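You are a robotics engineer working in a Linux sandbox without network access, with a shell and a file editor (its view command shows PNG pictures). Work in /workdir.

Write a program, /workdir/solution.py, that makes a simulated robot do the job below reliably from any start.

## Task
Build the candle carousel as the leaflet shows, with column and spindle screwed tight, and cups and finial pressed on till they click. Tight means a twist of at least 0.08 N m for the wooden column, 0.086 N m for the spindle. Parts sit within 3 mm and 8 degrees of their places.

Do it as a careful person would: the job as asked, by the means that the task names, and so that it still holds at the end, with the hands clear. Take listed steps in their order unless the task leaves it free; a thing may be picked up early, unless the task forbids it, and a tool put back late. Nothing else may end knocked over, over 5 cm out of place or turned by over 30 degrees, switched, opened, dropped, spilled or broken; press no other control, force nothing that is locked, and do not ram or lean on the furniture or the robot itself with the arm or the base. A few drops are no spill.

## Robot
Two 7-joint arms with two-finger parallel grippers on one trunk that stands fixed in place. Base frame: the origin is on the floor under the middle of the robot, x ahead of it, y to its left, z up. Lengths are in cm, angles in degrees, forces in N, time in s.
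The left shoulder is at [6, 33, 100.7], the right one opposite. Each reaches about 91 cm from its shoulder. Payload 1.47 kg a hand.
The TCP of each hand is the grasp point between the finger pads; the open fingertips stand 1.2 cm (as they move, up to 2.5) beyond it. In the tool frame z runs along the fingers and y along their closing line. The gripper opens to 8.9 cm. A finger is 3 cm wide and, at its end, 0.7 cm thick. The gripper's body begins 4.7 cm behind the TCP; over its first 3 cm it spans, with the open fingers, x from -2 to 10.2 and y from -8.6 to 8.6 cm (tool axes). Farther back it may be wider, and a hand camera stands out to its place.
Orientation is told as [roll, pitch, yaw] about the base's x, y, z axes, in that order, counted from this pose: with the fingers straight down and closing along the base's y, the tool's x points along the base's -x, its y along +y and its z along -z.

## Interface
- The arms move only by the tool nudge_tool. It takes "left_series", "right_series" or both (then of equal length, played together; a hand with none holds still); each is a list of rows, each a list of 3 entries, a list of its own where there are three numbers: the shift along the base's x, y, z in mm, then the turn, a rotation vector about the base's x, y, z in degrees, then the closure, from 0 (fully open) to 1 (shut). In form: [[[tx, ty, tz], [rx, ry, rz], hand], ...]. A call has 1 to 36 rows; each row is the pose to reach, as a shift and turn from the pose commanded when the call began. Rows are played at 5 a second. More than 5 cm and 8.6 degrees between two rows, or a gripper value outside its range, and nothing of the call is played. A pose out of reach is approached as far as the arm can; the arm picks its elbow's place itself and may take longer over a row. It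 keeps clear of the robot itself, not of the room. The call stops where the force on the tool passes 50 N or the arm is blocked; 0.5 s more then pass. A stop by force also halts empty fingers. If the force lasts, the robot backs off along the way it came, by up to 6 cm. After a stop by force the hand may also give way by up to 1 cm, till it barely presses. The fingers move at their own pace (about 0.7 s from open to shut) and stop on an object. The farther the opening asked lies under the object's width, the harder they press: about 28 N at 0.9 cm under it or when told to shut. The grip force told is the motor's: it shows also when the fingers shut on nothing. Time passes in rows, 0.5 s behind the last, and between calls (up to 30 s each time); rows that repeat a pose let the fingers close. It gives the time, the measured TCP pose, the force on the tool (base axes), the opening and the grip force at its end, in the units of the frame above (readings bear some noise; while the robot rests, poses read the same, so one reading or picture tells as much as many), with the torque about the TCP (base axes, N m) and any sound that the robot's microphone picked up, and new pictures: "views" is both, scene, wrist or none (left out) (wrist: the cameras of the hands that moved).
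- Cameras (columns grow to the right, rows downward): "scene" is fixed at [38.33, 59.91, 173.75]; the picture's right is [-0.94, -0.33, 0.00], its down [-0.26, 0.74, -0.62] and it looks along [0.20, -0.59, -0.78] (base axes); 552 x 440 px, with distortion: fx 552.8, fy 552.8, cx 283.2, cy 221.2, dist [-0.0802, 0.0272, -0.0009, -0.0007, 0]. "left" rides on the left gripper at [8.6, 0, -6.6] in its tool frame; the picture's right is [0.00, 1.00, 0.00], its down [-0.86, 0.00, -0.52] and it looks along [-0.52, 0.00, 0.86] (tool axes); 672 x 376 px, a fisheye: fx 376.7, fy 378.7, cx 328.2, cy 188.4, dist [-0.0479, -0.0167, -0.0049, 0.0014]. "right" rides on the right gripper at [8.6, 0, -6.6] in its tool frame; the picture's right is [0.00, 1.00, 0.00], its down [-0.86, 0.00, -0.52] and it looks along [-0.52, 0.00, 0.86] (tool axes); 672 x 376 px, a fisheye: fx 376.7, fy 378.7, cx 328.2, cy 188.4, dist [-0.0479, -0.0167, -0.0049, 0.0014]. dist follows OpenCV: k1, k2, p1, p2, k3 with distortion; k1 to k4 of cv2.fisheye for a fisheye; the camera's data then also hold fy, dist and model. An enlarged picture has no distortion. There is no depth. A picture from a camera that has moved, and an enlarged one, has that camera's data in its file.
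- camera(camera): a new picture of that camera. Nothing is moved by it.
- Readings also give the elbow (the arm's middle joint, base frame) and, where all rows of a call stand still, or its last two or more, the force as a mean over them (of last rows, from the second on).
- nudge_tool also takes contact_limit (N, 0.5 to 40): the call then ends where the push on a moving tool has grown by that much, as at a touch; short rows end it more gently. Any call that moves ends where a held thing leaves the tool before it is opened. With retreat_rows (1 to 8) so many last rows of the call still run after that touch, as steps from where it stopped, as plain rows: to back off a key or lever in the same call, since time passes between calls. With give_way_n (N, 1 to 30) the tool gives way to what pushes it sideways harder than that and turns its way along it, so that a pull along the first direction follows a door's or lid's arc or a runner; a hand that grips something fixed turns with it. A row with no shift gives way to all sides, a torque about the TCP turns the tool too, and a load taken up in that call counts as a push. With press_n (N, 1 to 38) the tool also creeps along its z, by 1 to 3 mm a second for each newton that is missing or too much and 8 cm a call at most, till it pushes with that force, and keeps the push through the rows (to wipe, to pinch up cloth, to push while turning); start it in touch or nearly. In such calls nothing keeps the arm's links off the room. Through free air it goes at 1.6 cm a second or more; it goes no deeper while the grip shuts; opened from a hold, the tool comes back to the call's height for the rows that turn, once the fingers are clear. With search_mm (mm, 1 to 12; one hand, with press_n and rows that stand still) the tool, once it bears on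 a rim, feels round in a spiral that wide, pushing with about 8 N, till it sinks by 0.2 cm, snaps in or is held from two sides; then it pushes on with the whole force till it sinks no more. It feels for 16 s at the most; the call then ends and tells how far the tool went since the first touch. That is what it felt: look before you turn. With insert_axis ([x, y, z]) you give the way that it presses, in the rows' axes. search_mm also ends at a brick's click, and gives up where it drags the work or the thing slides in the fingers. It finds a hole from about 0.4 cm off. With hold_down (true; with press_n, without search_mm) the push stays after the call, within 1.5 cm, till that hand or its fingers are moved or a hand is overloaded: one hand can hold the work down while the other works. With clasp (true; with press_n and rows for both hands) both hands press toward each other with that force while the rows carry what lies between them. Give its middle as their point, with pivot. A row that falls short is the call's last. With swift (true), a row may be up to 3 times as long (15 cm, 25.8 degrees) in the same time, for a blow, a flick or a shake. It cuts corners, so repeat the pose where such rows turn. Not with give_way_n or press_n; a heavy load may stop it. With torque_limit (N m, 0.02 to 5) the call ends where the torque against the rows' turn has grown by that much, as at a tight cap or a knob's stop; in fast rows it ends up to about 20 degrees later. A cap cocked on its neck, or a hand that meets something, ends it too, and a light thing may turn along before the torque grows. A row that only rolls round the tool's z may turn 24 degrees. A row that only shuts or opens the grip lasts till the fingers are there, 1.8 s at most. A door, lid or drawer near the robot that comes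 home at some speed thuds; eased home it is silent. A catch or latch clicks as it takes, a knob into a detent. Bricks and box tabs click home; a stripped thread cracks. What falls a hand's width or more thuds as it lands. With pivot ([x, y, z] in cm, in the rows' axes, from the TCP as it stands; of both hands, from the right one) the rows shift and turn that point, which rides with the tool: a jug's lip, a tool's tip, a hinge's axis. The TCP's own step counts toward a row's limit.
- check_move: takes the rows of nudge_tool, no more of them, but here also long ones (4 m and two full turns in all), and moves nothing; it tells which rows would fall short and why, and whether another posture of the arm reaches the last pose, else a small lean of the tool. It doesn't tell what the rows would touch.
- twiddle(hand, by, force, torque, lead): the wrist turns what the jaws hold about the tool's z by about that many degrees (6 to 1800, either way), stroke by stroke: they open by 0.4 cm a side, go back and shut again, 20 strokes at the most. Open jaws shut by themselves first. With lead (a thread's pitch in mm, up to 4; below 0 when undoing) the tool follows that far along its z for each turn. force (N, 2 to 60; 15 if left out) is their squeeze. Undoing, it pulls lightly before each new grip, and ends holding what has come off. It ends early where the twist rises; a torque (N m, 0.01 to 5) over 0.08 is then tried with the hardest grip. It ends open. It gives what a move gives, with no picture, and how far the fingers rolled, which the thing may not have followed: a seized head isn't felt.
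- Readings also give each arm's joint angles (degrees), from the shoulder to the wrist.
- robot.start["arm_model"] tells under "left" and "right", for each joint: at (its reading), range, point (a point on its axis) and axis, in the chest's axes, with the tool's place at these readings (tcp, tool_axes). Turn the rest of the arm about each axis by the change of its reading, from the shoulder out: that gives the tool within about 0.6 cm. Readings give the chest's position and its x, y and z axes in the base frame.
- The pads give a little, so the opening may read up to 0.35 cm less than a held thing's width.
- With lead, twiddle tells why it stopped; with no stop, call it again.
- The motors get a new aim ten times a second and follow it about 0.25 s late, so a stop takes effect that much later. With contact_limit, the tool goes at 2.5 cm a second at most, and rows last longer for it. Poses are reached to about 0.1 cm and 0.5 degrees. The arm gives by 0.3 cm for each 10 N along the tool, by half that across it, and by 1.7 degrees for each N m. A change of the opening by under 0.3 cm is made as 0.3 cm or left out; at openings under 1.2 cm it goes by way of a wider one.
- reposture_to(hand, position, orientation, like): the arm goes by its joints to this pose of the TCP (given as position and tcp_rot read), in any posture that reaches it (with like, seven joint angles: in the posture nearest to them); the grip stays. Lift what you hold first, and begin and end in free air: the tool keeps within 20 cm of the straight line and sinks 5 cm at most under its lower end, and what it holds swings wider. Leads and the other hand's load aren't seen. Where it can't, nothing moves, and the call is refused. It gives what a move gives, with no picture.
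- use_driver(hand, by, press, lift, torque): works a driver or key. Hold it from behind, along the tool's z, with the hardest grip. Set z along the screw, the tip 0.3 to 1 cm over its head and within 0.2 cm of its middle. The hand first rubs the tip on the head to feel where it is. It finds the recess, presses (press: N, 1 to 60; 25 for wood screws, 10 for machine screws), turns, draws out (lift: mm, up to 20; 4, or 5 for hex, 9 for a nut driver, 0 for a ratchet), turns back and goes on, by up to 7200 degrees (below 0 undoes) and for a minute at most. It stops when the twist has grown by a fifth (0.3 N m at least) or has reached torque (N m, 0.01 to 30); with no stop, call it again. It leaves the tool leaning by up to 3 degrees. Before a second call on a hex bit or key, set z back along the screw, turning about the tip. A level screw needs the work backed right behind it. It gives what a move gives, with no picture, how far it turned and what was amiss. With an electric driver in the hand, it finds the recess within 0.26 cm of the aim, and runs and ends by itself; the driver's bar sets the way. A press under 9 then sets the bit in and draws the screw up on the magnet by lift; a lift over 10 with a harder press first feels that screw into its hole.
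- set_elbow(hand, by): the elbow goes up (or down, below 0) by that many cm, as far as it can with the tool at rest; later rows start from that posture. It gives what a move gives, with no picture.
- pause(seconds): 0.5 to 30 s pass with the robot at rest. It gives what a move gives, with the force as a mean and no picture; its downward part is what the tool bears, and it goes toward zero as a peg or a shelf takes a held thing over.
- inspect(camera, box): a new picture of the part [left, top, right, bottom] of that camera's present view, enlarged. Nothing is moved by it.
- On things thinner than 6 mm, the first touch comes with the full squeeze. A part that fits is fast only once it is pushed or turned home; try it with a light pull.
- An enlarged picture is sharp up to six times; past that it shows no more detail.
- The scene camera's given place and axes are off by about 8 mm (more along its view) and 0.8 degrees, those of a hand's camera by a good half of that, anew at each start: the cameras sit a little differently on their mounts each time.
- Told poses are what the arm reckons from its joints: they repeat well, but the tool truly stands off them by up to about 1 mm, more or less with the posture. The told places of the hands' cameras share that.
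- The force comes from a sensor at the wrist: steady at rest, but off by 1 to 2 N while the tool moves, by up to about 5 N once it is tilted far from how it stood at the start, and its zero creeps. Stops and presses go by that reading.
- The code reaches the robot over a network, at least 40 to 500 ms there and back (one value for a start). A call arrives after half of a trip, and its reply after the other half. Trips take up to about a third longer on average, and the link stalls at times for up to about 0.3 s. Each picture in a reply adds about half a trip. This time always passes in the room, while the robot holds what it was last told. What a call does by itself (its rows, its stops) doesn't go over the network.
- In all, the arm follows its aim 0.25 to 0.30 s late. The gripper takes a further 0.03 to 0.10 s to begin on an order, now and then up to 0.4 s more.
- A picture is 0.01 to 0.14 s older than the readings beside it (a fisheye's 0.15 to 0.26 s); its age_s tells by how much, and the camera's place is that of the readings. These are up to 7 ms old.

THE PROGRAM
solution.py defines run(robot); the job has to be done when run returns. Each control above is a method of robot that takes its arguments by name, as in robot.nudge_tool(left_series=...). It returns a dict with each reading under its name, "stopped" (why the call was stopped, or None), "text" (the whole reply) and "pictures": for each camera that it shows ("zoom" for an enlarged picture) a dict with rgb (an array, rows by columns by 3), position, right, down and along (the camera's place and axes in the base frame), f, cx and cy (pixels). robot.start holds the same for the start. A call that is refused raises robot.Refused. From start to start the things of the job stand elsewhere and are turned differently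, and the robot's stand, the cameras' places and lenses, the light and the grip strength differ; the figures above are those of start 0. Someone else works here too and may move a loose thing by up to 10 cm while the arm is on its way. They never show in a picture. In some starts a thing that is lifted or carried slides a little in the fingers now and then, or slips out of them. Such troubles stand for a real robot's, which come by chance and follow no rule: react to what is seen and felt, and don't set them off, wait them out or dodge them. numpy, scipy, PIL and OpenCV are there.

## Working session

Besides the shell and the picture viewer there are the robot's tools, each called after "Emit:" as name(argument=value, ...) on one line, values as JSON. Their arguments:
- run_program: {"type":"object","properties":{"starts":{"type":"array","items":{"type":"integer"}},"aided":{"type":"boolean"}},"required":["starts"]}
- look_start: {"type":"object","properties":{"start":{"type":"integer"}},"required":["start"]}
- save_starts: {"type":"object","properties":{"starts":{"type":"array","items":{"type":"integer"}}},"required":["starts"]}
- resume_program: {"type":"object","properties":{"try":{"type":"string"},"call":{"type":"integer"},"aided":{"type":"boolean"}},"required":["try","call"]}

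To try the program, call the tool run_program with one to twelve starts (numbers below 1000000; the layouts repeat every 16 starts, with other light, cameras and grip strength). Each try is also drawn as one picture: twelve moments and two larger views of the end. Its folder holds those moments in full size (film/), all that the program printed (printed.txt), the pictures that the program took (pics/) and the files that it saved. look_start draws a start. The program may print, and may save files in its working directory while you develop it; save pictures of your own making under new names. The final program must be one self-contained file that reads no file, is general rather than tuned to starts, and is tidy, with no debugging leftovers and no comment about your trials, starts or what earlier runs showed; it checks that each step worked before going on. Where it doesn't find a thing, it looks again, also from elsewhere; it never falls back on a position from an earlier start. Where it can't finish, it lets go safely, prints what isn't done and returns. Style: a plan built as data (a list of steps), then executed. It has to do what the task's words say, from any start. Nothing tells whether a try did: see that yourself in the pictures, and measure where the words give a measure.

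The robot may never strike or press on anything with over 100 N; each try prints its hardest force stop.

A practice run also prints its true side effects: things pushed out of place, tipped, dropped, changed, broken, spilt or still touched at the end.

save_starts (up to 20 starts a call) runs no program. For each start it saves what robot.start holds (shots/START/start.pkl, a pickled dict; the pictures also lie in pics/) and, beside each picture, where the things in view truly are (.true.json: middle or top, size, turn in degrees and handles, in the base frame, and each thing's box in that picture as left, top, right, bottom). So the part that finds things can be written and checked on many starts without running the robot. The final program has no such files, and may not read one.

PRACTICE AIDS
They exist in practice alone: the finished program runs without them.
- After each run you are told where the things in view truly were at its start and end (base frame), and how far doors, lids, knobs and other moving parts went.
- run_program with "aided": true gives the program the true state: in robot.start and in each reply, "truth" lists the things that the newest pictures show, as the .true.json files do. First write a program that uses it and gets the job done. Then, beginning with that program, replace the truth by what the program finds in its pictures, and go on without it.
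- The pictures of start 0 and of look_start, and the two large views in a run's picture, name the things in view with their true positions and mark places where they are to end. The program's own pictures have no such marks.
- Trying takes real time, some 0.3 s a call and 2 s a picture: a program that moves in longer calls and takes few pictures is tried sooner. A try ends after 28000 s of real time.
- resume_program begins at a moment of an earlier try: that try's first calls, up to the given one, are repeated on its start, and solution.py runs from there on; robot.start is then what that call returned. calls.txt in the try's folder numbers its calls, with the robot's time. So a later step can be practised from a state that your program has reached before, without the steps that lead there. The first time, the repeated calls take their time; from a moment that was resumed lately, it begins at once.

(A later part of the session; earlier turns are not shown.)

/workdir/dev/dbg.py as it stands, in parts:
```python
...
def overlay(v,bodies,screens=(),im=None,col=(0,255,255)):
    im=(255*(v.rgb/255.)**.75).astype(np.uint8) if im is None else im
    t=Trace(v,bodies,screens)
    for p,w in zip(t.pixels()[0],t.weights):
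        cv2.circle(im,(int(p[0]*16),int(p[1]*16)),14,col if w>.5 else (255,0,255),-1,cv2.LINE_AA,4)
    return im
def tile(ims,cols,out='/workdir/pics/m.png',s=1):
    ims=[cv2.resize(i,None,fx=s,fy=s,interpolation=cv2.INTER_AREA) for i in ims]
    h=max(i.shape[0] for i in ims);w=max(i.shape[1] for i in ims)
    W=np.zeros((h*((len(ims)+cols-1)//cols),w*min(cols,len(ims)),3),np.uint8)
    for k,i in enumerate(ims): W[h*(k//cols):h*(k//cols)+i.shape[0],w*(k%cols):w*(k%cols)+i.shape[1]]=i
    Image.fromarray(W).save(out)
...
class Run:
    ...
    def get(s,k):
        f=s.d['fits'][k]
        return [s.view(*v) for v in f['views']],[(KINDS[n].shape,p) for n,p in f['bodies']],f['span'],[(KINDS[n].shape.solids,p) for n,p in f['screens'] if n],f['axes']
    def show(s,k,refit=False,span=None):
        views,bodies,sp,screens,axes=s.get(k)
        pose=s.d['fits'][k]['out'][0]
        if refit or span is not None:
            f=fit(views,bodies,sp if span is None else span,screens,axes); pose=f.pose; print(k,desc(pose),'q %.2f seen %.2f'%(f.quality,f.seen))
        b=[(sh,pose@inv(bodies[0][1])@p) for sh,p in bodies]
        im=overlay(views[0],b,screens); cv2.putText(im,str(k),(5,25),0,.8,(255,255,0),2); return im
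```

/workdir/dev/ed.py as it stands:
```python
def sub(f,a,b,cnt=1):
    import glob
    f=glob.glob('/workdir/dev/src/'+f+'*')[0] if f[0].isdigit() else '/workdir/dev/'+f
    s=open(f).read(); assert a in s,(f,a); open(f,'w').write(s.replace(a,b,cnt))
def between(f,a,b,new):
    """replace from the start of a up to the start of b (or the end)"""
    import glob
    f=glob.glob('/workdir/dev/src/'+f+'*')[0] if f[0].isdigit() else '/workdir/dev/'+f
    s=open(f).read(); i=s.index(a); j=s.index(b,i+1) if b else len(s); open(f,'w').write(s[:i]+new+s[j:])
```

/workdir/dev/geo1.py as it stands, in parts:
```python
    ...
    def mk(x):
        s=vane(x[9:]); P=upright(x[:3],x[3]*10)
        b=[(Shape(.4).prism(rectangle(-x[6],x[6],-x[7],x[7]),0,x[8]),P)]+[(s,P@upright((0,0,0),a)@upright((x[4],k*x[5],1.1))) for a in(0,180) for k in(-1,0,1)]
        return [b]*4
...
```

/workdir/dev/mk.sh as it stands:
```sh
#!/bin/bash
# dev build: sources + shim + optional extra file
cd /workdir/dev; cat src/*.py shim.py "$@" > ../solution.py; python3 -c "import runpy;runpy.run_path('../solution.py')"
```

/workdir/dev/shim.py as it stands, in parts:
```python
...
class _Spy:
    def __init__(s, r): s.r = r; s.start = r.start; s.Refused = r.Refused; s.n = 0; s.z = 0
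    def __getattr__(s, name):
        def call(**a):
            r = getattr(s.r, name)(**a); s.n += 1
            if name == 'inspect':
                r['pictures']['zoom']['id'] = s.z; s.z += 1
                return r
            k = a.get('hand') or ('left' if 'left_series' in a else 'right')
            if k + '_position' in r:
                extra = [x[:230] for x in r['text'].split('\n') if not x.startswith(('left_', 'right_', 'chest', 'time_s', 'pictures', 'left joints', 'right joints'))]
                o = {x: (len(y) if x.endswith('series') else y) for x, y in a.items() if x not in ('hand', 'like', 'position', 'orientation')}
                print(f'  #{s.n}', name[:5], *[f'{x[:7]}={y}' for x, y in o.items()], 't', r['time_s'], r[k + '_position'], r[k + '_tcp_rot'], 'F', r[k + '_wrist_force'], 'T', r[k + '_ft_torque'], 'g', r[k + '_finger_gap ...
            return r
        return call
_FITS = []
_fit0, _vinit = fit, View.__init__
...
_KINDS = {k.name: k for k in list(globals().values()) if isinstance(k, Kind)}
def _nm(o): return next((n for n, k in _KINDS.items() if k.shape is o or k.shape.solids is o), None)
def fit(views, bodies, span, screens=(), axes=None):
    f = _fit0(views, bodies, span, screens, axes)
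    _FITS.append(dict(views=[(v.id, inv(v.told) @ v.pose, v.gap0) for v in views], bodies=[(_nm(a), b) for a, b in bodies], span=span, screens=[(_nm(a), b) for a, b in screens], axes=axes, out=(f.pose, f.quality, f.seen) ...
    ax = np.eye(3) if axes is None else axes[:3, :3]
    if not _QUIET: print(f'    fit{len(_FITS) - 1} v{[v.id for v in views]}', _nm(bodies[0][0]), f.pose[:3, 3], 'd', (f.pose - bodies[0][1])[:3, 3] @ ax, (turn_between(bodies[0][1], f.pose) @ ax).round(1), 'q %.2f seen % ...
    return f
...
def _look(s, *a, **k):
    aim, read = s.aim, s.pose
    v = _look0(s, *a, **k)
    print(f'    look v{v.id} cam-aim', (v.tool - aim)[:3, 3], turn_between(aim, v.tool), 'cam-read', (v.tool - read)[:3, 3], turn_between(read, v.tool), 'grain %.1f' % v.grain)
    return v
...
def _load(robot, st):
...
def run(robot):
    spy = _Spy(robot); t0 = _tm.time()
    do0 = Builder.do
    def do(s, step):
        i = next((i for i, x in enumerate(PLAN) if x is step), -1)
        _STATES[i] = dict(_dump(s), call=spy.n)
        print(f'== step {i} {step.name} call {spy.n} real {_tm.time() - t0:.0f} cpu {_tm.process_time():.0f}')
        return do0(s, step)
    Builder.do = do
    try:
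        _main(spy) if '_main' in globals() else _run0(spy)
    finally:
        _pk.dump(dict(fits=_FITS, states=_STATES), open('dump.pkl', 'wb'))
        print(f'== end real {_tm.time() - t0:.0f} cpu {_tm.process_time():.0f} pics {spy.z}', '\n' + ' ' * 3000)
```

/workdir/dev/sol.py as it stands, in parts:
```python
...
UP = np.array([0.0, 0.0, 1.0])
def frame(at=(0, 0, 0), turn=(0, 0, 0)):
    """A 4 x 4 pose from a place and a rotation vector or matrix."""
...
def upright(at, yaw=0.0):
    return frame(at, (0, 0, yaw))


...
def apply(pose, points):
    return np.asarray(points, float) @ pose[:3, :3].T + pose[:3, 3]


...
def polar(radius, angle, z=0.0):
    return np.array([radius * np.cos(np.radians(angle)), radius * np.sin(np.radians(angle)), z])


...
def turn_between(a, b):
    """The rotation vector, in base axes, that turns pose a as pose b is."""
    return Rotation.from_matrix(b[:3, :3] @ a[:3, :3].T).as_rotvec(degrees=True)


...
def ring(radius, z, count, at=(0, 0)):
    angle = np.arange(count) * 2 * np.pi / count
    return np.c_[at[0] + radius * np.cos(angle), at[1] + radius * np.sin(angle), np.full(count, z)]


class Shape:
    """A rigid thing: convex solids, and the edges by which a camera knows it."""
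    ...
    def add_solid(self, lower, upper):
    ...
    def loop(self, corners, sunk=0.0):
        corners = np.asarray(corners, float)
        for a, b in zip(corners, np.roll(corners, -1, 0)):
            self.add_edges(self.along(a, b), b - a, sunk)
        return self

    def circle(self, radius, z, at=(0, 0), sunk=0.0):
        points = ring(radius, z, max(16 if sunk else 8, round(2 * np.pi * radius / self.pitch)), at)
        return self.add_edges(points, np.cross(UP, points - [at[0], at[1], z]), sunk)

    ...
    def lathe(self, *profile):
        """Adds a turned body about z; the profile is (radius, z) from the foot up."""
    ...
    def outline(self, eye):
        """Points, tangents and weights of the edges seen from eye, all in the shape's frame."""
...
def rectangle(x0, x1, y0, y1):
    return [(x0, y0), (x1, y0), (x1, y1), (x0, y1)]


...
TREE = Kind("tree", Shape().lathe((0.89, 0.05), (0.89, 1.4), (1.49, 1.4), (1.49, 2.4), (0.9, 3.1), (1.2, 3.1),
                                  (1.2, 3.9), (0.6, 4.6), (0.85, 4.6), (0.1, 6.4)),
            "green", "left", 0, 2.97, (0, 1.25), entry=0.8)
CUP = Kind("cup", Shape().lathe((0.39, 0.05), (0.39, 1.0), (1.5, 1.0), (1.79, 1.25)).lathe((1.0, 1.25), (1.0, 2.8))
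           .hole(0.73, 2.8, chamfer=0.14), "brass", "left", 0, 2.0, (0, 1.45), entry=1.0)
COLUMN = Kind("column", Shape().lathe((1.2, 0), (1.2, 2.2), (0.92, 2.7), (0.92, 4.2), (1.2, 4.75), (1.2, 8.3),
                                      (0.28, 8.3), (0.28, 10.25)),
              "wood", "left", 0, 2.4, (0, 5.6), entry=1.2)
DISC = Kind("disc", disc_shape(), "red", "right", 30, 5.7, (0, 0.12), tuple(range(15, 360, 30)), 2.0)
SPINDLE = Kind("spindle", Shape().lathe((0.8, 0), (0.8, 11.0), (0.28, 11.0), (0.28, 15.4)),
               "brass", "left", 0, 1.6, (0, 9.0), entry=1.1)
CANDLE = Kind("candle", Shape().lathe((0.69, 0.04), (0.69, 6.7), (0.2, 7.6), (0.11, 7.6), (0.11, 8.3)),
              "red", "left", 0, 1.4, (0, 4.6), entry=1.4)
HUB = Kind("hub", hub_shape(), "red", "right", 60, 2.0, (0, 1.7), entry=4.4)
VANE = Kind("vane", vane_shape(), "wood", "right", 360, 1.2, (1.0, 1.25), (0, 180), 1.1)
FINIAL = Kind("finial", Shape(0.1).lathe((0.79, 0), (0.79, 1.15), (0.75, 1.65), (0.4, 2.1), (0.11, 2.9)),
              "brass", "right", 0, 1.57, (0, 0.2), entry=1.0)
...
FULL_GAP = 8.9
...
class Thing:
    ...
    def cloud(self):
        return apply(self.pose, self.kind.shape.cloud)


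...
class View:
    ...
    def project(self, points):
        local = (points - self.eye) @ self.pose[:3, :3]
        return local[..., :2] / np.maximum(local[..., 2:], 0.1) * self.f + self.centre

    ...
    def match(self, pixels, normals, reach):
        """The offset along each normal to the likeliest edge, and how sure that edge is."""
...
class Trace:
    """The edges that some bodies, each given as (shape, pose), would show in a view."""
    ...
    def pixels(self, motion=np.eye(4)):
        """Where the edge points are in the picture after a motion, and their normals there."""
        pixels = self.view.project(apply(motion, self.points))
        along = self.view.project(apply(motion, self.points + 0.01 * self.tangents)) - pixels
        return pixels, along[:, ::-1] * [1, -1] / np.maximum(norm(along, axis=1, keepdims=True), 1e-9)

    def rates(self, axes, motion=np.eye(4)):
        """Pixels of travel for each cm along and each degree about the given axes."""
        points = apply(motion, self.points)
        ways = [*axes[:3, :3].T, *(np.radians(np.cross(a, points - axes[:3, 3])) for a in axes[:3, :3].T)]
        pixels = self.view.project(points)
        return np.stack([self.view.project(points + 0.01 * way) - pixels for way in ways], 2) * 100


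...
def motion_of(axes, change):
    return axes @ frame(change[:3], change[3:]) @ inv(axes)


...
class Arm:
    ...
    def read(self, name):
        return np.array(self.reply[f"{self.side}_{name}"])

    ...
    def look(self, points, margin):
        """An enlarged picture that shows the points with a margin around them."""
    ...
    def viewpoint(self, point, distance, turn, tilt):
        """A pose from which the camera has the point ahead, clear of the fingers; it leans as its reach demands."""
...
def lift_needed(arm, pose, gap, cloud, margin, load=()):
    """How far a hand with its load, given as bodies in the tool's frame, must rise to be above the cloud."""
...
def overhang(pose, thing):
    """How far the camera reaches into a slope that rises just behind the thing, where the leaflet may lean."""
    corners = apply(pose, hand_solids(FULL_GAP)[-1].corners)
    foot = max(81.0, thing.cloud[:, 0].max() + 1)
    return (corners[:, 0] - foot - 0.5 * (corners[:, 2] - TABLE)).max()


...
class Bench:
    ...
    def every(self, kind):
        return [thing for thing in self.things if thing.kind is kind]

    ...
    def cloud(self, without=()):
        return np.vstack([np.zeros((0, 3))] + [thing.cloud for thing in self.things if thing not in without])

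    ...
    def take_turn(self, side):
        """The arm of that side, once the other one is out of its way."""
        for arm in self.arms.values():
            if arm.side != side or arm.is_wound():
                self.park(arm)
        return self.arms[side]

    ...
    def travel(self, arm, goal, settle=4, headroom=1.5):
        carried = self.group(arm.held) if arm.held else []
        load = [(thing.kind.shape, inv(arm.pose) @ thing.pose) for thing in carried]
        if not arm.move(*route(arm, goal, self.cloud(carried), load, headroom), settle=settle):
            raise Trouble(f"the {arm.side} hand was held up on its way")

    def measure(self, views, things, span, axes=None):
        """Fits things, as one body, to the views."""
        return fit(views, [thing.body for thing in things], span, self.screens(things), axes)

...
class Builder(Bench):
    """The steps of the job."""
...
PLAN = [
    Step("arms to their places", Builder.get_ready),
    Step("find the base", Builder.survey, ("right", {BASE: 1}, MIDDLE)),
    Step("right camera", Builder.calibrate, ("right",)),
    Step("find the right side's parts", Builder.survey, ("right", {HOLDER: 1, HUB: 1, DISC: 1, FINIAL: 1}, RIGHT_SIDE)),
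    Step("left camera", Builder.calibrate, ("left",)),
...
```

View /workdir/pics/m.png

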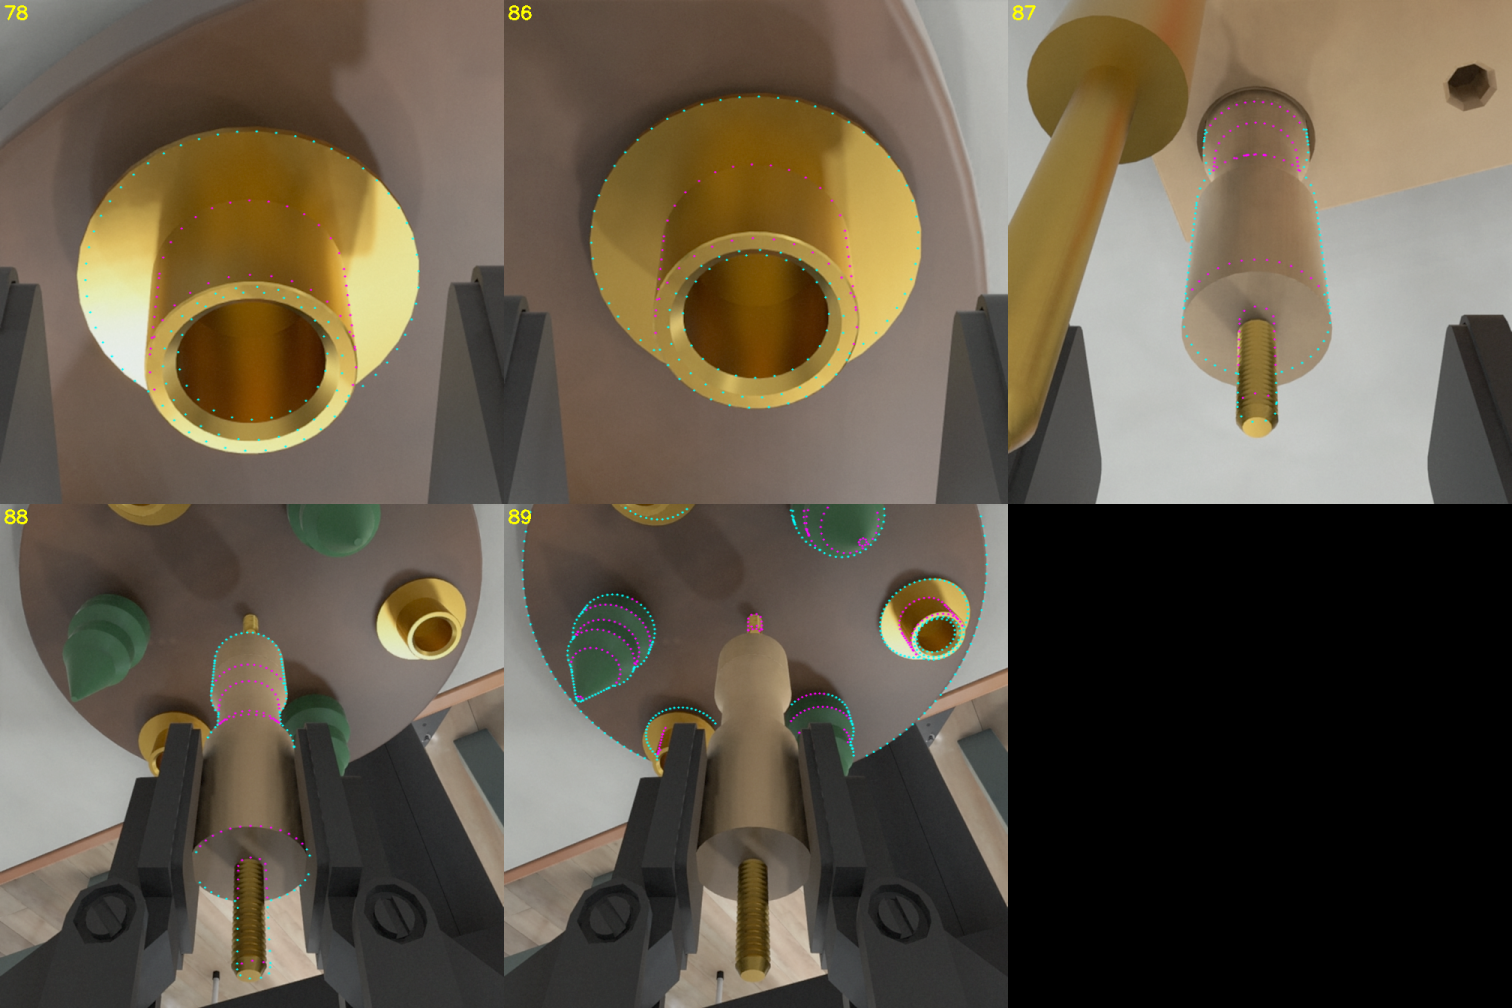

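```bash
cd /workdir/dev; cat geo1.py | head -30; python3 - <<'EOF'
from ed import *
sub('shim.py',"r['pictures']['zoom']['id'] = s.z; s.z += 1","r['pictures']['zoom']['id'] = s.z; _TRUTH[s.z] = r.get('truth'); s.z += 1")
sub('shim.py',"_FITS = []","""_FITS = []; _TRUTH = {}
_NAMES = {'base': 'carousel base', 'tree': 'wooden tree', 'cup': 'candle cup', 'column': 'carousel column', 'disc': 'scalloped disc', 'spindle': 'spindle', 'candle': 'slim candle', 'hub': 'vane hub', 'vane': 'vane', 'finial': 'finial'}
def _true(views, name, pose):
    L = _TRUTH.get(views[0].id) or []
    L = L.get('things', []) if isinstance(L, dict) else L
    L = [t for t in L if name in _NAMES and t['name'].endswith(_NAMES[name]) and 'centre' in t]
    if not L: return ''
    c = _KINDS[name].shape.cloud; mid = apply(pose, (c.max(0) + c.min(0)) / 2)
    t = min(L, key=lambda t: norm(t['centre'] - mid))
    return f"TRUE dxy {(mid - t['centre'])[:2]} z {t['foot_top_z']} yaw {t['yaw']} tilt {t['tilt']}"
""")
sub('shim.py',"'q %.2f seen %.2f' % (f.quality, f.seen))","'q %.2f seen %.2f' % (f.quality, f.seen), _true(views, _nm(bodies[0][0]), f.pose))")
sub('shim.py',"dict(fits=_FITS, states=_STATES)","dict(fits=_FITS, states=_STATES, truth=_TRUTH)")
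sub('shim.py',"    print(f'    look v{v.id} cam-aim', (v.tool - aim)[:3, 3], turn_between(aim, v.tool), 'cam-read', (v.tool - read)[:3, 3], turn_between(read, v.tool), 'grain %.1f' % v.grain)",
"    if norm((v.tool - aim)[:3, 3]) > 0.2: print(f'    look v{v.id} cam-aim', (v.tool - aim)[:3, 3], turn_between(aim, v.tool))")
sub('shim.py',"extra = [x[:230] for x","extra = [x.replace(' hand): the force on the tool changed by as much as was asked', ' touch').replace(\"; the commanded pose now lies on the row's line, as far along as the tool got\", '')[:330] for x")
sub('shim.py',"r[k + '_grip_force'], 'q', [round(x) for x in r[k + '_joint angles']], *extra)","*extra, 'q', [round(x) for x in r[k + '_joint angles']])")
sub('shim.py',"s.n = 0; s.z = 0","s.n = globals().get('_CALL0', 0); s.z = 0")
EOF
cat > rs.py <<'EOF'
# rs.py run step [last_step|extra.py] : build a solution that resumes at that step
import sys,glob,pickle,subprocess
d=sorted(glob.glob('/workdir/runs/'+sys.argv[1]))[-1]; step=int(sys.argv[2]); x=sys.argv[3] if len(sys.argv)>3 else '999'
st=pickle.load(open(d+'/dump.pkl','rb'))['states'][step]
code=f"_ST=_pk.loads({pickle.dumps(st)!r})\n_CALL0={st['call']}\n"
if x.isdigit(): code+=f"""
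def _main(robot):
    b=_load(robot,_ST)
    carry_out(b,PLAN[{step}:{int(x)+1}])
"""
else: code+=open(x).read()
open('/workdir/dev/_extra.py','w').write(code)
subprocess.run(['/workdir/dev/mk.sh','_extra.py']); print('try',d.split('/')[-1],'call',st['call'])
EOF
cat > x1.py <<'EOF'
def _main(robot):
    b=_load(robot,_ST)
    # close views of each kind from several sides, for the models
    for side,kinds in (('left',[COLUMN,SPINDLE,CANDLE,CUP,TREE]),('right',[HUB,DISC,FINIAL,VANE])):
        arm=b.take_turn(side)
        for k in kinds:
            t=min(b.every(k),key=lambda t:norm(t.at-arm.shoulder)); c=t.cloud; mid=(c.max(0)+c.min(0))/2
            for turn,tilt in ((0,20),(80,-10),(-80,-10),(110,-25)):
                try:
                    arm.opening=FULL_GAP
                    for dist in range(15,30):
                        p=arm.viewpoint(mid,dist,turn,tilt)
                        if lift_needed(arm,p,FULL_GAP,b.cloud()+1.5*UP,1.2)<=0 and p[2,3]>79: break
                    if overhang(p,t)>0: continue
                    b.travel(arm,p,settle=5); v=arm.look(c,.8)
                    b.measure([v],[t],(.5,.5,.5,1,1,min(k.repeat,4)))
                except Trouble as e: print(e)
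            print([x for x in _TRUTH[v.id] if x['name'].endswith(_NAMES[k.name])][:1] if isinstance(_TRUTH[v.id],list) else _TRUTH[v.id])
EOF
python3 - <<'EOF'
from ed import *
between('70','def run(robot):',None,'''def carry_out(builder, steps):
    for number, step in enumerate(steps):
        try:
            builder.do(step)
        except Trouble as trouble:
            print(f"Stopped: {trouble}. Not done:", ", ".join(step.name for step in steps[number:]))
            return


def run(robot):
    carry_out(Builder(robot), PLAN)
''')
EOF
python3 rs.py 010_start0 7 x1.py
```

```text
from dbg import *
M={k:frame(v[:3],v[3:]) for k,v in json.load(open('mount0.json')).items()}
def V(r,n,s): return View(loadpic(f'../runs/{r}_start0/pics/{n}_zoom.png'),M[s],([],np.eye(4)))
def shapefit(mk,x,items,free,its=(8,6,4,3,3),sig=None):
    # mk(x)->list over items of (shape,pose); numeric jacobian by nearest edge line
    x=np.array(x,float); x0=x.copy()
    for reach in its:
        A=[];b=[];W=[]
        base=[Trace(v,bd) for v,bd in zip(items,mk(x))]
        pn=[t.pixels() for t in base]
        J=[[] for _ in items]
        for j in free:
            y=x.copy();y[j]+=2e-3
            for k,(v,bd) in enumerate(zip(items,mk(y))):
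                t=Trace(v,bd);q,_=t.pixels()
                from scipy.spatial import cKDTree
                d,i=cKDTree(t.points).query(base[k].points)
                J[k].append(np.where(d<.01,((q[i]-pn[k][0])*pn[k][1]).sum(1)/2e-3,0))
        for k,v in enumerate(items):
            o,s=v.match(*pn[k],reach);A.append(np.array(J[k]).T);b.append(o);W.append(s*base[k].weights)
        A,b,W=np.vstack(A),np.concatenate(b),np.concatenate(W);st=np.zeros(len(free))
        for _ in range(5):
            w=W/(1+((b-A@st)/(.3*reach))**2); st=np.linalg.solve((A.T*w)@A+np.eye(len(free))*10,(A.T*w)@b)
        x[free]+=st
    print('med',np.median(abs(b-A@st)[W>.5])); return x
if __name__=='__main__':
    vs=[V('007',n,'right') for n in('005','008','010','013')]
    def vane(g):
        s=Shape().prism(rectangle(g[0],g[1],-g[2],g[2]),1.1,g[3]).prism(rectangle(-.35,.35,-.35,.35),0,1.1)
        return s.prism(g[7:23].reshape(-1,2),-g[6],g[6],frame((0,0,g[4]),(g[5]*10,0,0)))
try 010_start0 call 41
```

Emit:
resume_program(try="010_start0", call=41, aided=true)

```text
start 0: the program ran to its end; ended at 313 s after 64 calls; force stops 0; side effects: none; picture: runs/011_start0/film.png
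truly, at the start (base frame, cm): carousel base middle [70.4, -8.4, 75.6], turned -88.0 degrees; slim candle middle [74.9, 12.8, 78.4], turned -93.0 degrees; wooden tree middle [60.4, 8.6, 77.2], turned -83.0 degrees; slim candle middle [75.1, 17.7, 78.4], turned -93.0 degrees; wooden tree middle [54.3, 17.0, 77.2], turned -115.0 degrees; slim candle middle [75.4, 22.7, 78.4], turned -93.0 degrees; wooden tree middle [61.5, 18.3, 77.2], turned -76.0 degrees; scalloped disc middle [82.1, -35.3, 74.4], turned -90.0 degrees; vane hub middle [74.1, -25.7, 75.7], turned -88.0 degrees; vane middle [56.6, -44.4, 76.6], turned -81.0 degrees; vane middle [62.1, -43.5, 76.6], turned -81.0 degrees; vane middle [67.5, -42.7, 76.6], turned -81.0 degrees; vane middle [54.8, -32.9, 76.6], turned 99.0 degrees; vane middle [60.3, -32.1, 76.6], turned 99.0 degrees; vane middle [65.7, -31.2, 76.6], turned 99.0 degrees; candle cup middle [69.5, 13.0, 76.6], turned -93.0 degrees
truly, at the end (base frame, cm): carousel base middle [60.2, -4.1, 75.6], turned -88.0 degrees; slim candle middle [74.9, 12.8, 78.4], turned -93.0 degrees; wooden tree middle [60.4, 8.6, 77.2], turned -83.0 degrees; slim candle middle [75.1, 17.7, 78.4], turned -93.0 degrees; wooden tree middle [54.3, 17.0, 77.2], turned -115.0 degrees; wooden tree middle [61.5, 18.3, 77.2], turned -76.0 degrees; scalloped disc middle [82.1, -35.3, 74.4], turned -90.0 degrees; vane hub middle [74.1, -25.7, 75.7], turned -88.0 degrees; vane middle [56.6, -44.4, 76.6], turned -81.0 degrees; vane middle [62.1, -43.5, 76.6], turned -81.0 degrees; vane middle [67.5, -42.7, 76.6], turned -81.0 degrees; vane middle [54.8, -32.9, 76.6], turned 99.0 degrees; vane middle [60.3, -32.1, 76.6], turned 99.0 degrees; vane middle [65.7, -31.2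, 76.6], turned 99.0 degrees; candle cup middle [69.5, 13.0, 76.6], turned -93.0 degrees; candle cup middle [69.7, 18.0, 76.6], turned -93.0 degrees
```

```bash
cd /workdir; ./lg 011_start0 | grep -v '^ #' | sed 's/ d \[.*\] q/ q/'; cd dev; python3 - <<'EOF'
from dbg import *
r=Run('011_start0'); print(len(r.z),len(r.d['fits']))
tile([r.show(k) for k in range(0,12)],4,s=.6)
EOF
```

```text
 fit0 v[0] column [70.28 28.01 74.9] q 0.95 seen 0.85 
 fit1 v[1] column [70.31 28.04 74.86] q 0.79 seen 0.80 
 fit2 v[2] column [70.3 27.97 74.83] q 0.81 seen 0.81 
 fit3 v[3] column [70.3 28.08 74.88] q 0.74 seen 0.83 
[]
 fit4 v[4] spindle [75.67 27.72 74.69] q 0.93 seen 0.87 
 fit5 v[5] spindle [75.73 27.67 74.62] q 0.87 seen 0.85 
 fit6 v[6] spindle [75.63 27.73 74.63] q 0.97 seen 0.86 
the left hand finds no free way
[]
 fit7 v[7] candle [75.45 22.69 74.9] q 0.95 seen 0.81 TRUE dxy [0.02 -0.01] z [74.6,82.2] yaw -93.0 tilt 0
 fit8 v[8] candle [75.46 22.76 74.77] q 0.85 seen 0.60 TRUE dxy [0.03 0.05] z [74.6,82.2] yaw -93.0 tilt 0
 fit9 v[9] candle [75.39 22.59 74.84] q 0.94 seen 0.81 TRUE dxy [0.02 -0.12] z [74.6,82.2] yaw -93.0 tilt 0
the left hand finds no free way
[{'name': 'slim candle','centre': [74.9,12.8,78.4],'size': [1.4,1.4,7.6],'yaw': -93.0,'tilt': 0,'foot_top_z': [74.6,82.2]}]
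 fit10 v[10] cup [70. 23.02 75.51] q 0.84 seen 1.00 TRUE dxy [0.5 10.02] z [75.2,78.0] yaw -93.0 tilt 0
 fit11 v[11] cup [70.09 23.14 75.47] q 0.82 seen 0.66 TRUE dxy [0.58 10.15] z [75.2,78.0] yaw -93.0 tilt 0
 fit12 v[12] cup [70.03 22.85 75.48] q 0.79 seen 1.00 TRUE dxy [0.53 9.84] z [75.2,78.0] yaw -93.0 tilt 0
 fit13 v[13] cup [69.99 22.93 75.21] q 0.82 seen 0.52 TRUE dxy [0.49 9.93] z [75.2,78.0] yaw -93.0 tilt 0
[{'name': 'candle cup','centre': [69.5,13.0,76.6],'size': [3.6,3.6,2.8],'yaw': -93.0,'tilt': 0,'foot_top_z': [75.2,78.0]}]
 fit14 v[14] tree [54.32 16.97 74.26] q 0.77 seen 1.00 TRUE dxy [0.01 -0.02] z [74.0,80.4] yaw -115.0 tilt 0
 fit15 v[15] tree [54.37 17.05 74.21] q 0.92 seen 1.00 TRUE dxy [0.05 0.05] z [74.0,80.4] yaw -115.0 tilt 0
 fit16 v[16] tree [54.32 16.89 74.21] q 0.90 seen 1.00 TRUE dxy [0.05 -0.1] z [74.0,80.4] yaw -115.0 tilt 0
 fit17 v[17] tree [54.36 17.11 74.19] q 0.95 seen 1.00 TRUE dxy [0.03 0.11] z [74.0,80.4] yaw -115.0 tilt 0
[{'name': 'wooden tree','centre': [60.4,8.6,77.2],'size': [3.0,3.0,6.4],'yaw': -83.0,'tilt': 0,'foot_top_z': [74.0,80.4]}]
 fit18 v[18] hub [74.18 -25.65 73.95] q 0.58 seen 1.00 TRUE dxy [0.08 0.05] z [74.0,77.4] yaw -88.0 tilt 0
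 fit19 v[19] hub [74.18 -25.61 73.96] q 0.58 seen 1.00 TRUE dxy [0.07 0.09] z [74.0,77.4] yaw -88.0 tilt 0
 fit20 v[20] hub [74.11 -25.62 73.97] q 0.57 seen 1.00 TRUE dxy [0.01 0.08] z [74.0,77.4] yaw -88.0 tilt 0
the right hand finds no free way
[{'name': 'vane hub','centre': [74.1,-25.7,75.7],'size': [7.8,7.8,3.4],'yaw': -88.0,'tilt': 0,'foot_top_z': [74.0,77.4]}]
 fit21 v[21] disc [82.2 -35.23 73.92] q 0.87 seen 1.00 TRUE dxy [0.1 0.07] z [74.0,74.9] yaw -90.0 tilt 0
 fit22 v[22] disc [82.18 -35.22 73.93] q 0.89 seen 1.00 TRUE dxy [0.08 0.08] z [74.0,74.9] yaw -90.0 tilt 0
the right hand finds no free way
 fit23 v[23] disc [82.19 -35.22 73.96] q 0.89 seen 1.00 TRUE dxy [0.09 0.08] z [74.0,74.9] yaw -90.0 tilt 0
[{'name': 'scalloped disc','centre': [82.1,-35.3,74.4],'size': [5.8,5.8,0.9],'yaw': -90.0,'tilt': 0,'foot_top_z': [74.0,74.9]}]
the right hand finds no free way
 fit24 v[24] finial [88.95 -40.97 73.91] q 0.71 seen 1.00 
the right hand finds no free way
 fit25 v[25] finial [89. -41.11 73.84] q 0.70 seen 1.00 
[]
 fit26 v[26] vane [55.59 -37.38 75.16] q 0.85 seen 1.00 TRUE dxy [0.16 0.04] z [75.1,78.0] yaw 99.0 tilt 0
 fit27 v[27] vane [55.53 -37.29 75.14] q 0.82 seen 1.00 TRUE dxy [0.12 0.13] z [75.1,78.0] yaw 99.0 tilt 0
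 fit28 v[28] vane [55.52 -37.36 75.15] q 0.94 seen 0.96 TRUE dxy [0.12 0.07] z [75.1,78.0] yaw 99.0 tilt 0
 fit29 v[29] vane [55.52 -37.26 75.18] q 0.84 seen 1.00 TRUE dxy [0.09 0.17] z [75.1,78.0] yaw 99.0 tilt 0
[{'name': 'vane','centre': [56.6,-44.4,76.6],'size': [10.2,3.9,2.9],'yaw': -81.0,'tilt': 0,'foot_top_z': [75.1,78.0]}]
== end real 183 cpu 16 pics 30 
30 30
```

View /workdir/pics/m.png

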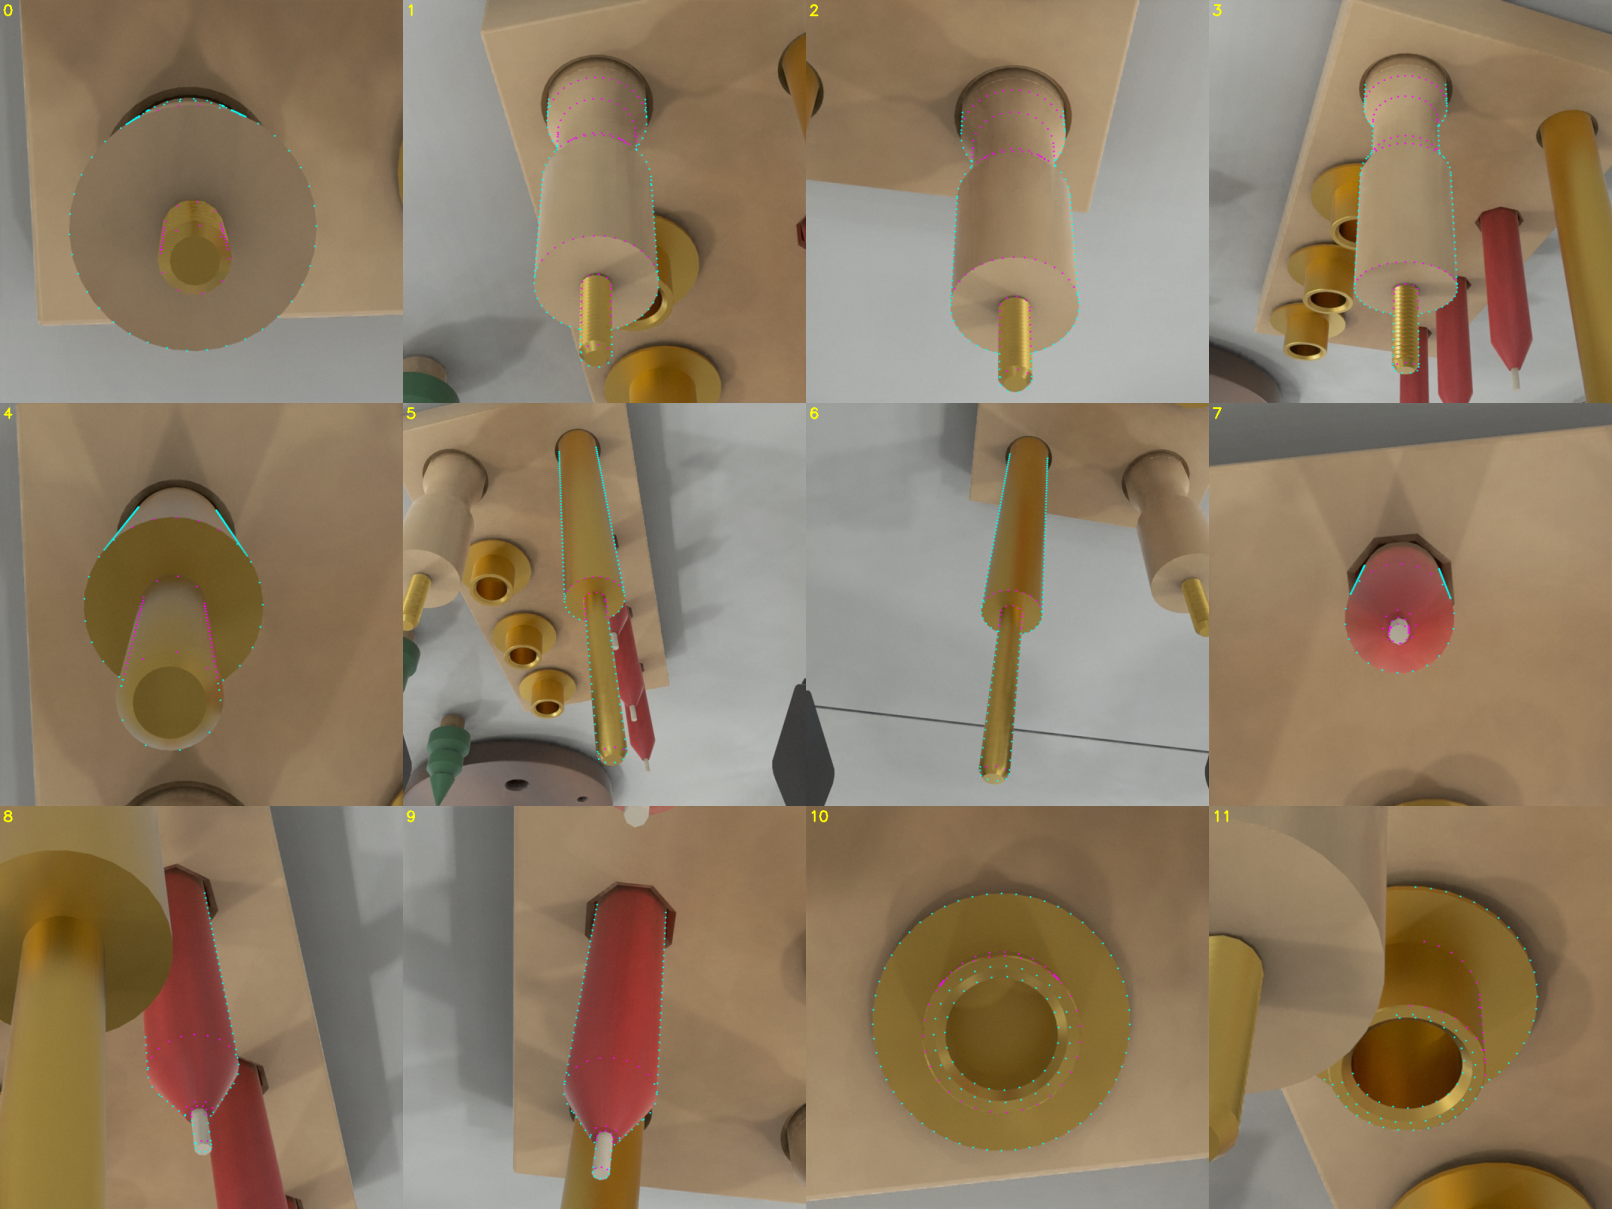

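```bash
cd /workdir/dev; cat > geo2.py <<'EOF'
from dbg import *
from scipy.spatial import cKDTree
def items_of(spec):
    out=[]
    for name,ks in spec:
        r=Run(name)
        for k in ks:
            views,bodies,sp,screens,axes=r.get(k); out.append([views[0],r.d['fits'][k]['out'][0],screens])
    return out
def shapefit(mk,x,items,its=(8,6,5,4,3,3),show=True):
    x=np.array(x,float); n=len(x); x0=x.copy()
    for reach in its:
        sh=mk(*x); alts=[mk(*(x+2e-3*np.eye(n)[j])) for j in range(n)]; A=[];b=[];W=[]
        for k,(v,p,sc) in enumerate(items):
            t=Trace(v,[(sh,p)],sc); px,nr=t.pixels(); J=np.zeros((len(px),n+6*len(items)))
            for j,a in enumerate(alts):
                pts=apply(p,a.outline(apply(inv(p),v.eye))[0]); d,i=cKDTree(pts).query(t.points)
                J[:,j]=np.where(d<.008,((v.project(pts[i])-px)*nr).sum(1)/2e-3,0)
            J[:,n+6*k:n+6*k+6]=np.einsum('nij,ni->nj',t.rates(frame(p[:3,3])),nr)
            o,s=v.match(px,nr,reach); A.append(J);b.append(o);W.append(s*np.maximum(t.weights,.6))
        A,b,W=np.vstack(A),np.concatenate(b),np.concatenate(W); st=np.zeros(A.shape[1])
        P=np.diag(np.r_[np.full(n,100.),np.tile([10,10,10,3,3,3],len(items))])
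        for _ in range(5):
            w=W/(1+((b-A@st)/(.3*reach))**2); st=np.linalg.solve((A.T*w)@A+P,(A.T*w)@b)
        x+=st[:n]
        for k,it in enumerate(items): it[1]=motion_of(frame(it[1][:3,3]),st[n+6*k:n+6*k+6])@it[1]
    import inspect
    print('med %.2f'%np.median(abs(b-A@st)[W>.5]),dict(zip(inspect.signature(mk).parameters,x.round(3).tolist()))); print('   z',np.array([it[1][2,3] for it in items]).round(2))
    return [overlay(v,[(mk(*x),p)],sc) for v,p,sc in items]
if __name__=='__main__':
    R='011_start0'; ims=[]
    ims+=shapefit(lambda a,b,r1,c,r2,d,r3,e,r4,r5:Shape(.1).lathe((.9,.05),(.9,a),(1.5,a),(1.5,b),(r1,c),(r2,c),(r2,d),(r3,e),(r4,e),(r5,6.4)),[1.4,2.4,.9,3.1,1.2,3.9,.6,4.6,.85,.1],items_of([(R,range(14,18)),('010_start0',[62,63,65])]))[1:4:2]
    ims+=shapefit(lambda a,r,c,h1,h2,hz:Shape(.1).lathe((1.5,1.),(1.8,a)).lathe((r,a),(r,2.8-c),(r-c,2.8)).circle(h1,2.8,sunk=.3).circle(h2,hz,sunk=.3),[1.25,1,.03,.87,.73,2.66],items_of([(R,range(10,14)),('010_start0',[75,76,86])]))[2:7:4]
    ims+=shapefit(lambda a,r,b,c,d,s,e,s2,f:Shape(.1).lathe((1.2,0),(1.2,a),(r,b),(r,c),(1.2,d),(1.2,8.3),(s,8.3),(s,e),(s2,f)),[2.2,.92,2.7,4.2,4.75,.28,10.1,.2,10.25],items_of([(R,range(0,4))]))[3:]
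    ims+=shapefit(lambda s,e,s2,f:Shape(.1).lathe((.8,0),(.8,11),(s,11),(s,e),(s2,f)),[.29,15.25,.2,15.4],items_of([(R,range(4,7))]))[:1]
    ims+=shapefit(lambda a,r,w,f:Shape(.1).lathe((.7,.04),(.7,a),(r,7.6),(w,7.6),(w,f)),[6.7,.2,.11,8.3],items_of([(R,range(7,10))]))[2:]
    def hub(t,k,h,h2,d,a,b,bz):
        s=Shape(.1).lathe((3.9,.06),(3.9,t)).lathe((k,t),(k,3.4)).circle(h,3.4,sunk=.3).circle(h2,3.3,sunk=.3)
        for angle,(half,z) in product(range(0,360,60),((a,t),(b,bz))): s.loop(apply(upright((0,0,0),angle),np.c_[rectangle(d-half,d+half,-half,half),np.full(4,z)]),.3)
        return s
    ims+=shapefit(hub,[1.5,.99,.38,.31,2.8,.48,.37,1.38],items_of([(R,range(18,21))]))[:2]
    def disc(r,a,h,h2):
        s=Shape(); s.add_solid(ring(2.7,0,24),ring(2.7,.9,24)); rim=[polar(r+a*np.cos(np.radians(12*x)),x) for x in np.arange(0,360,3.75)]
        return s.loop(rim,.5).loop(rim+.9*UP,.3).circle(h,.9,sunk=.3).circle(h2,.78,sunk=.3)
    ims+=shapefit(disc,[2.76,.14,.45,.33],items_of([(R,range(21,24))]))[1:2]
    ims+=shapefit(lambda a,r,b,r2,c,r3,d:Shape(.05).lathe((.8,0),(.8,a),(r,b),(r2,c),(r3,d)),[1.15,.75,1.65,.4,2.1,.11,2.9],items_of([(R,range(24,26))]))[1:]
    ims.append(Run(R).show(27))
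    tile(ims,4,s=.7)
EOF
python3 geo2.py
```

```text
med 0.20 {'a': 1.367, 'b': 2.376, 'r1': 0.9, 'c': 3.08, 'r2': 1.201, 'd': 3.885, 'r3': 0.597, 'e': 4.587, 'r4': 0.849, 'r5': 0.099}
   z [74.19 74.18 74.18 74.17 74.18 78.12 75.38]
med 0.43 {'a': 1.276, 'r': 1.009, 'c': 0.012, 'h1': 0.843, 'h2': 0.719, 'hz': 2.684}
   z [75.41 75.44 75.46 75.25 75.48 78.09 75.27]
med 0.21 {'a': 2.311, 'r': 0.893, 'b': 3.012, 'c': 4.332, 'd': 4.921, 's': 0.299, 'e': 10.137, 's2': 0.199, 'f': 10.29}
   z [74.91 74.89 74.88 74.92]
med 0.23 {'s': 0.301, 'e': 15.321, 's2': 0.201, 'f': 15.494}
   z [74.68 74.62 74.61]
med 0.16 {'a': 6.613, 'r': 0.203, 'w': 0.118, 'f': 8.297}
   z [74.79 74.75 74.75]
med 0.32 {'t': 1.4, 'k': 1.01, 'h': 0.324, 'h2': 0.322, 'd': 2.853, 'a': 0.467, 'b': 0.404, 'bz': 1.312}
   z [73.95 73.98 73.99]
med 0.31 {'r': 2.845, 'a': 0.151, 'h': 0.479, 'h2': 0.35}
   z [73.47 73.58 73.71]
med 0.26 {'a': 1.07, 'r': 0.802, 'b': 1.517, 'r2': 0.397, 'c': 2.026, 'r3': 0.101, 'd': 2.822}
   z [74.07 74.04]
```

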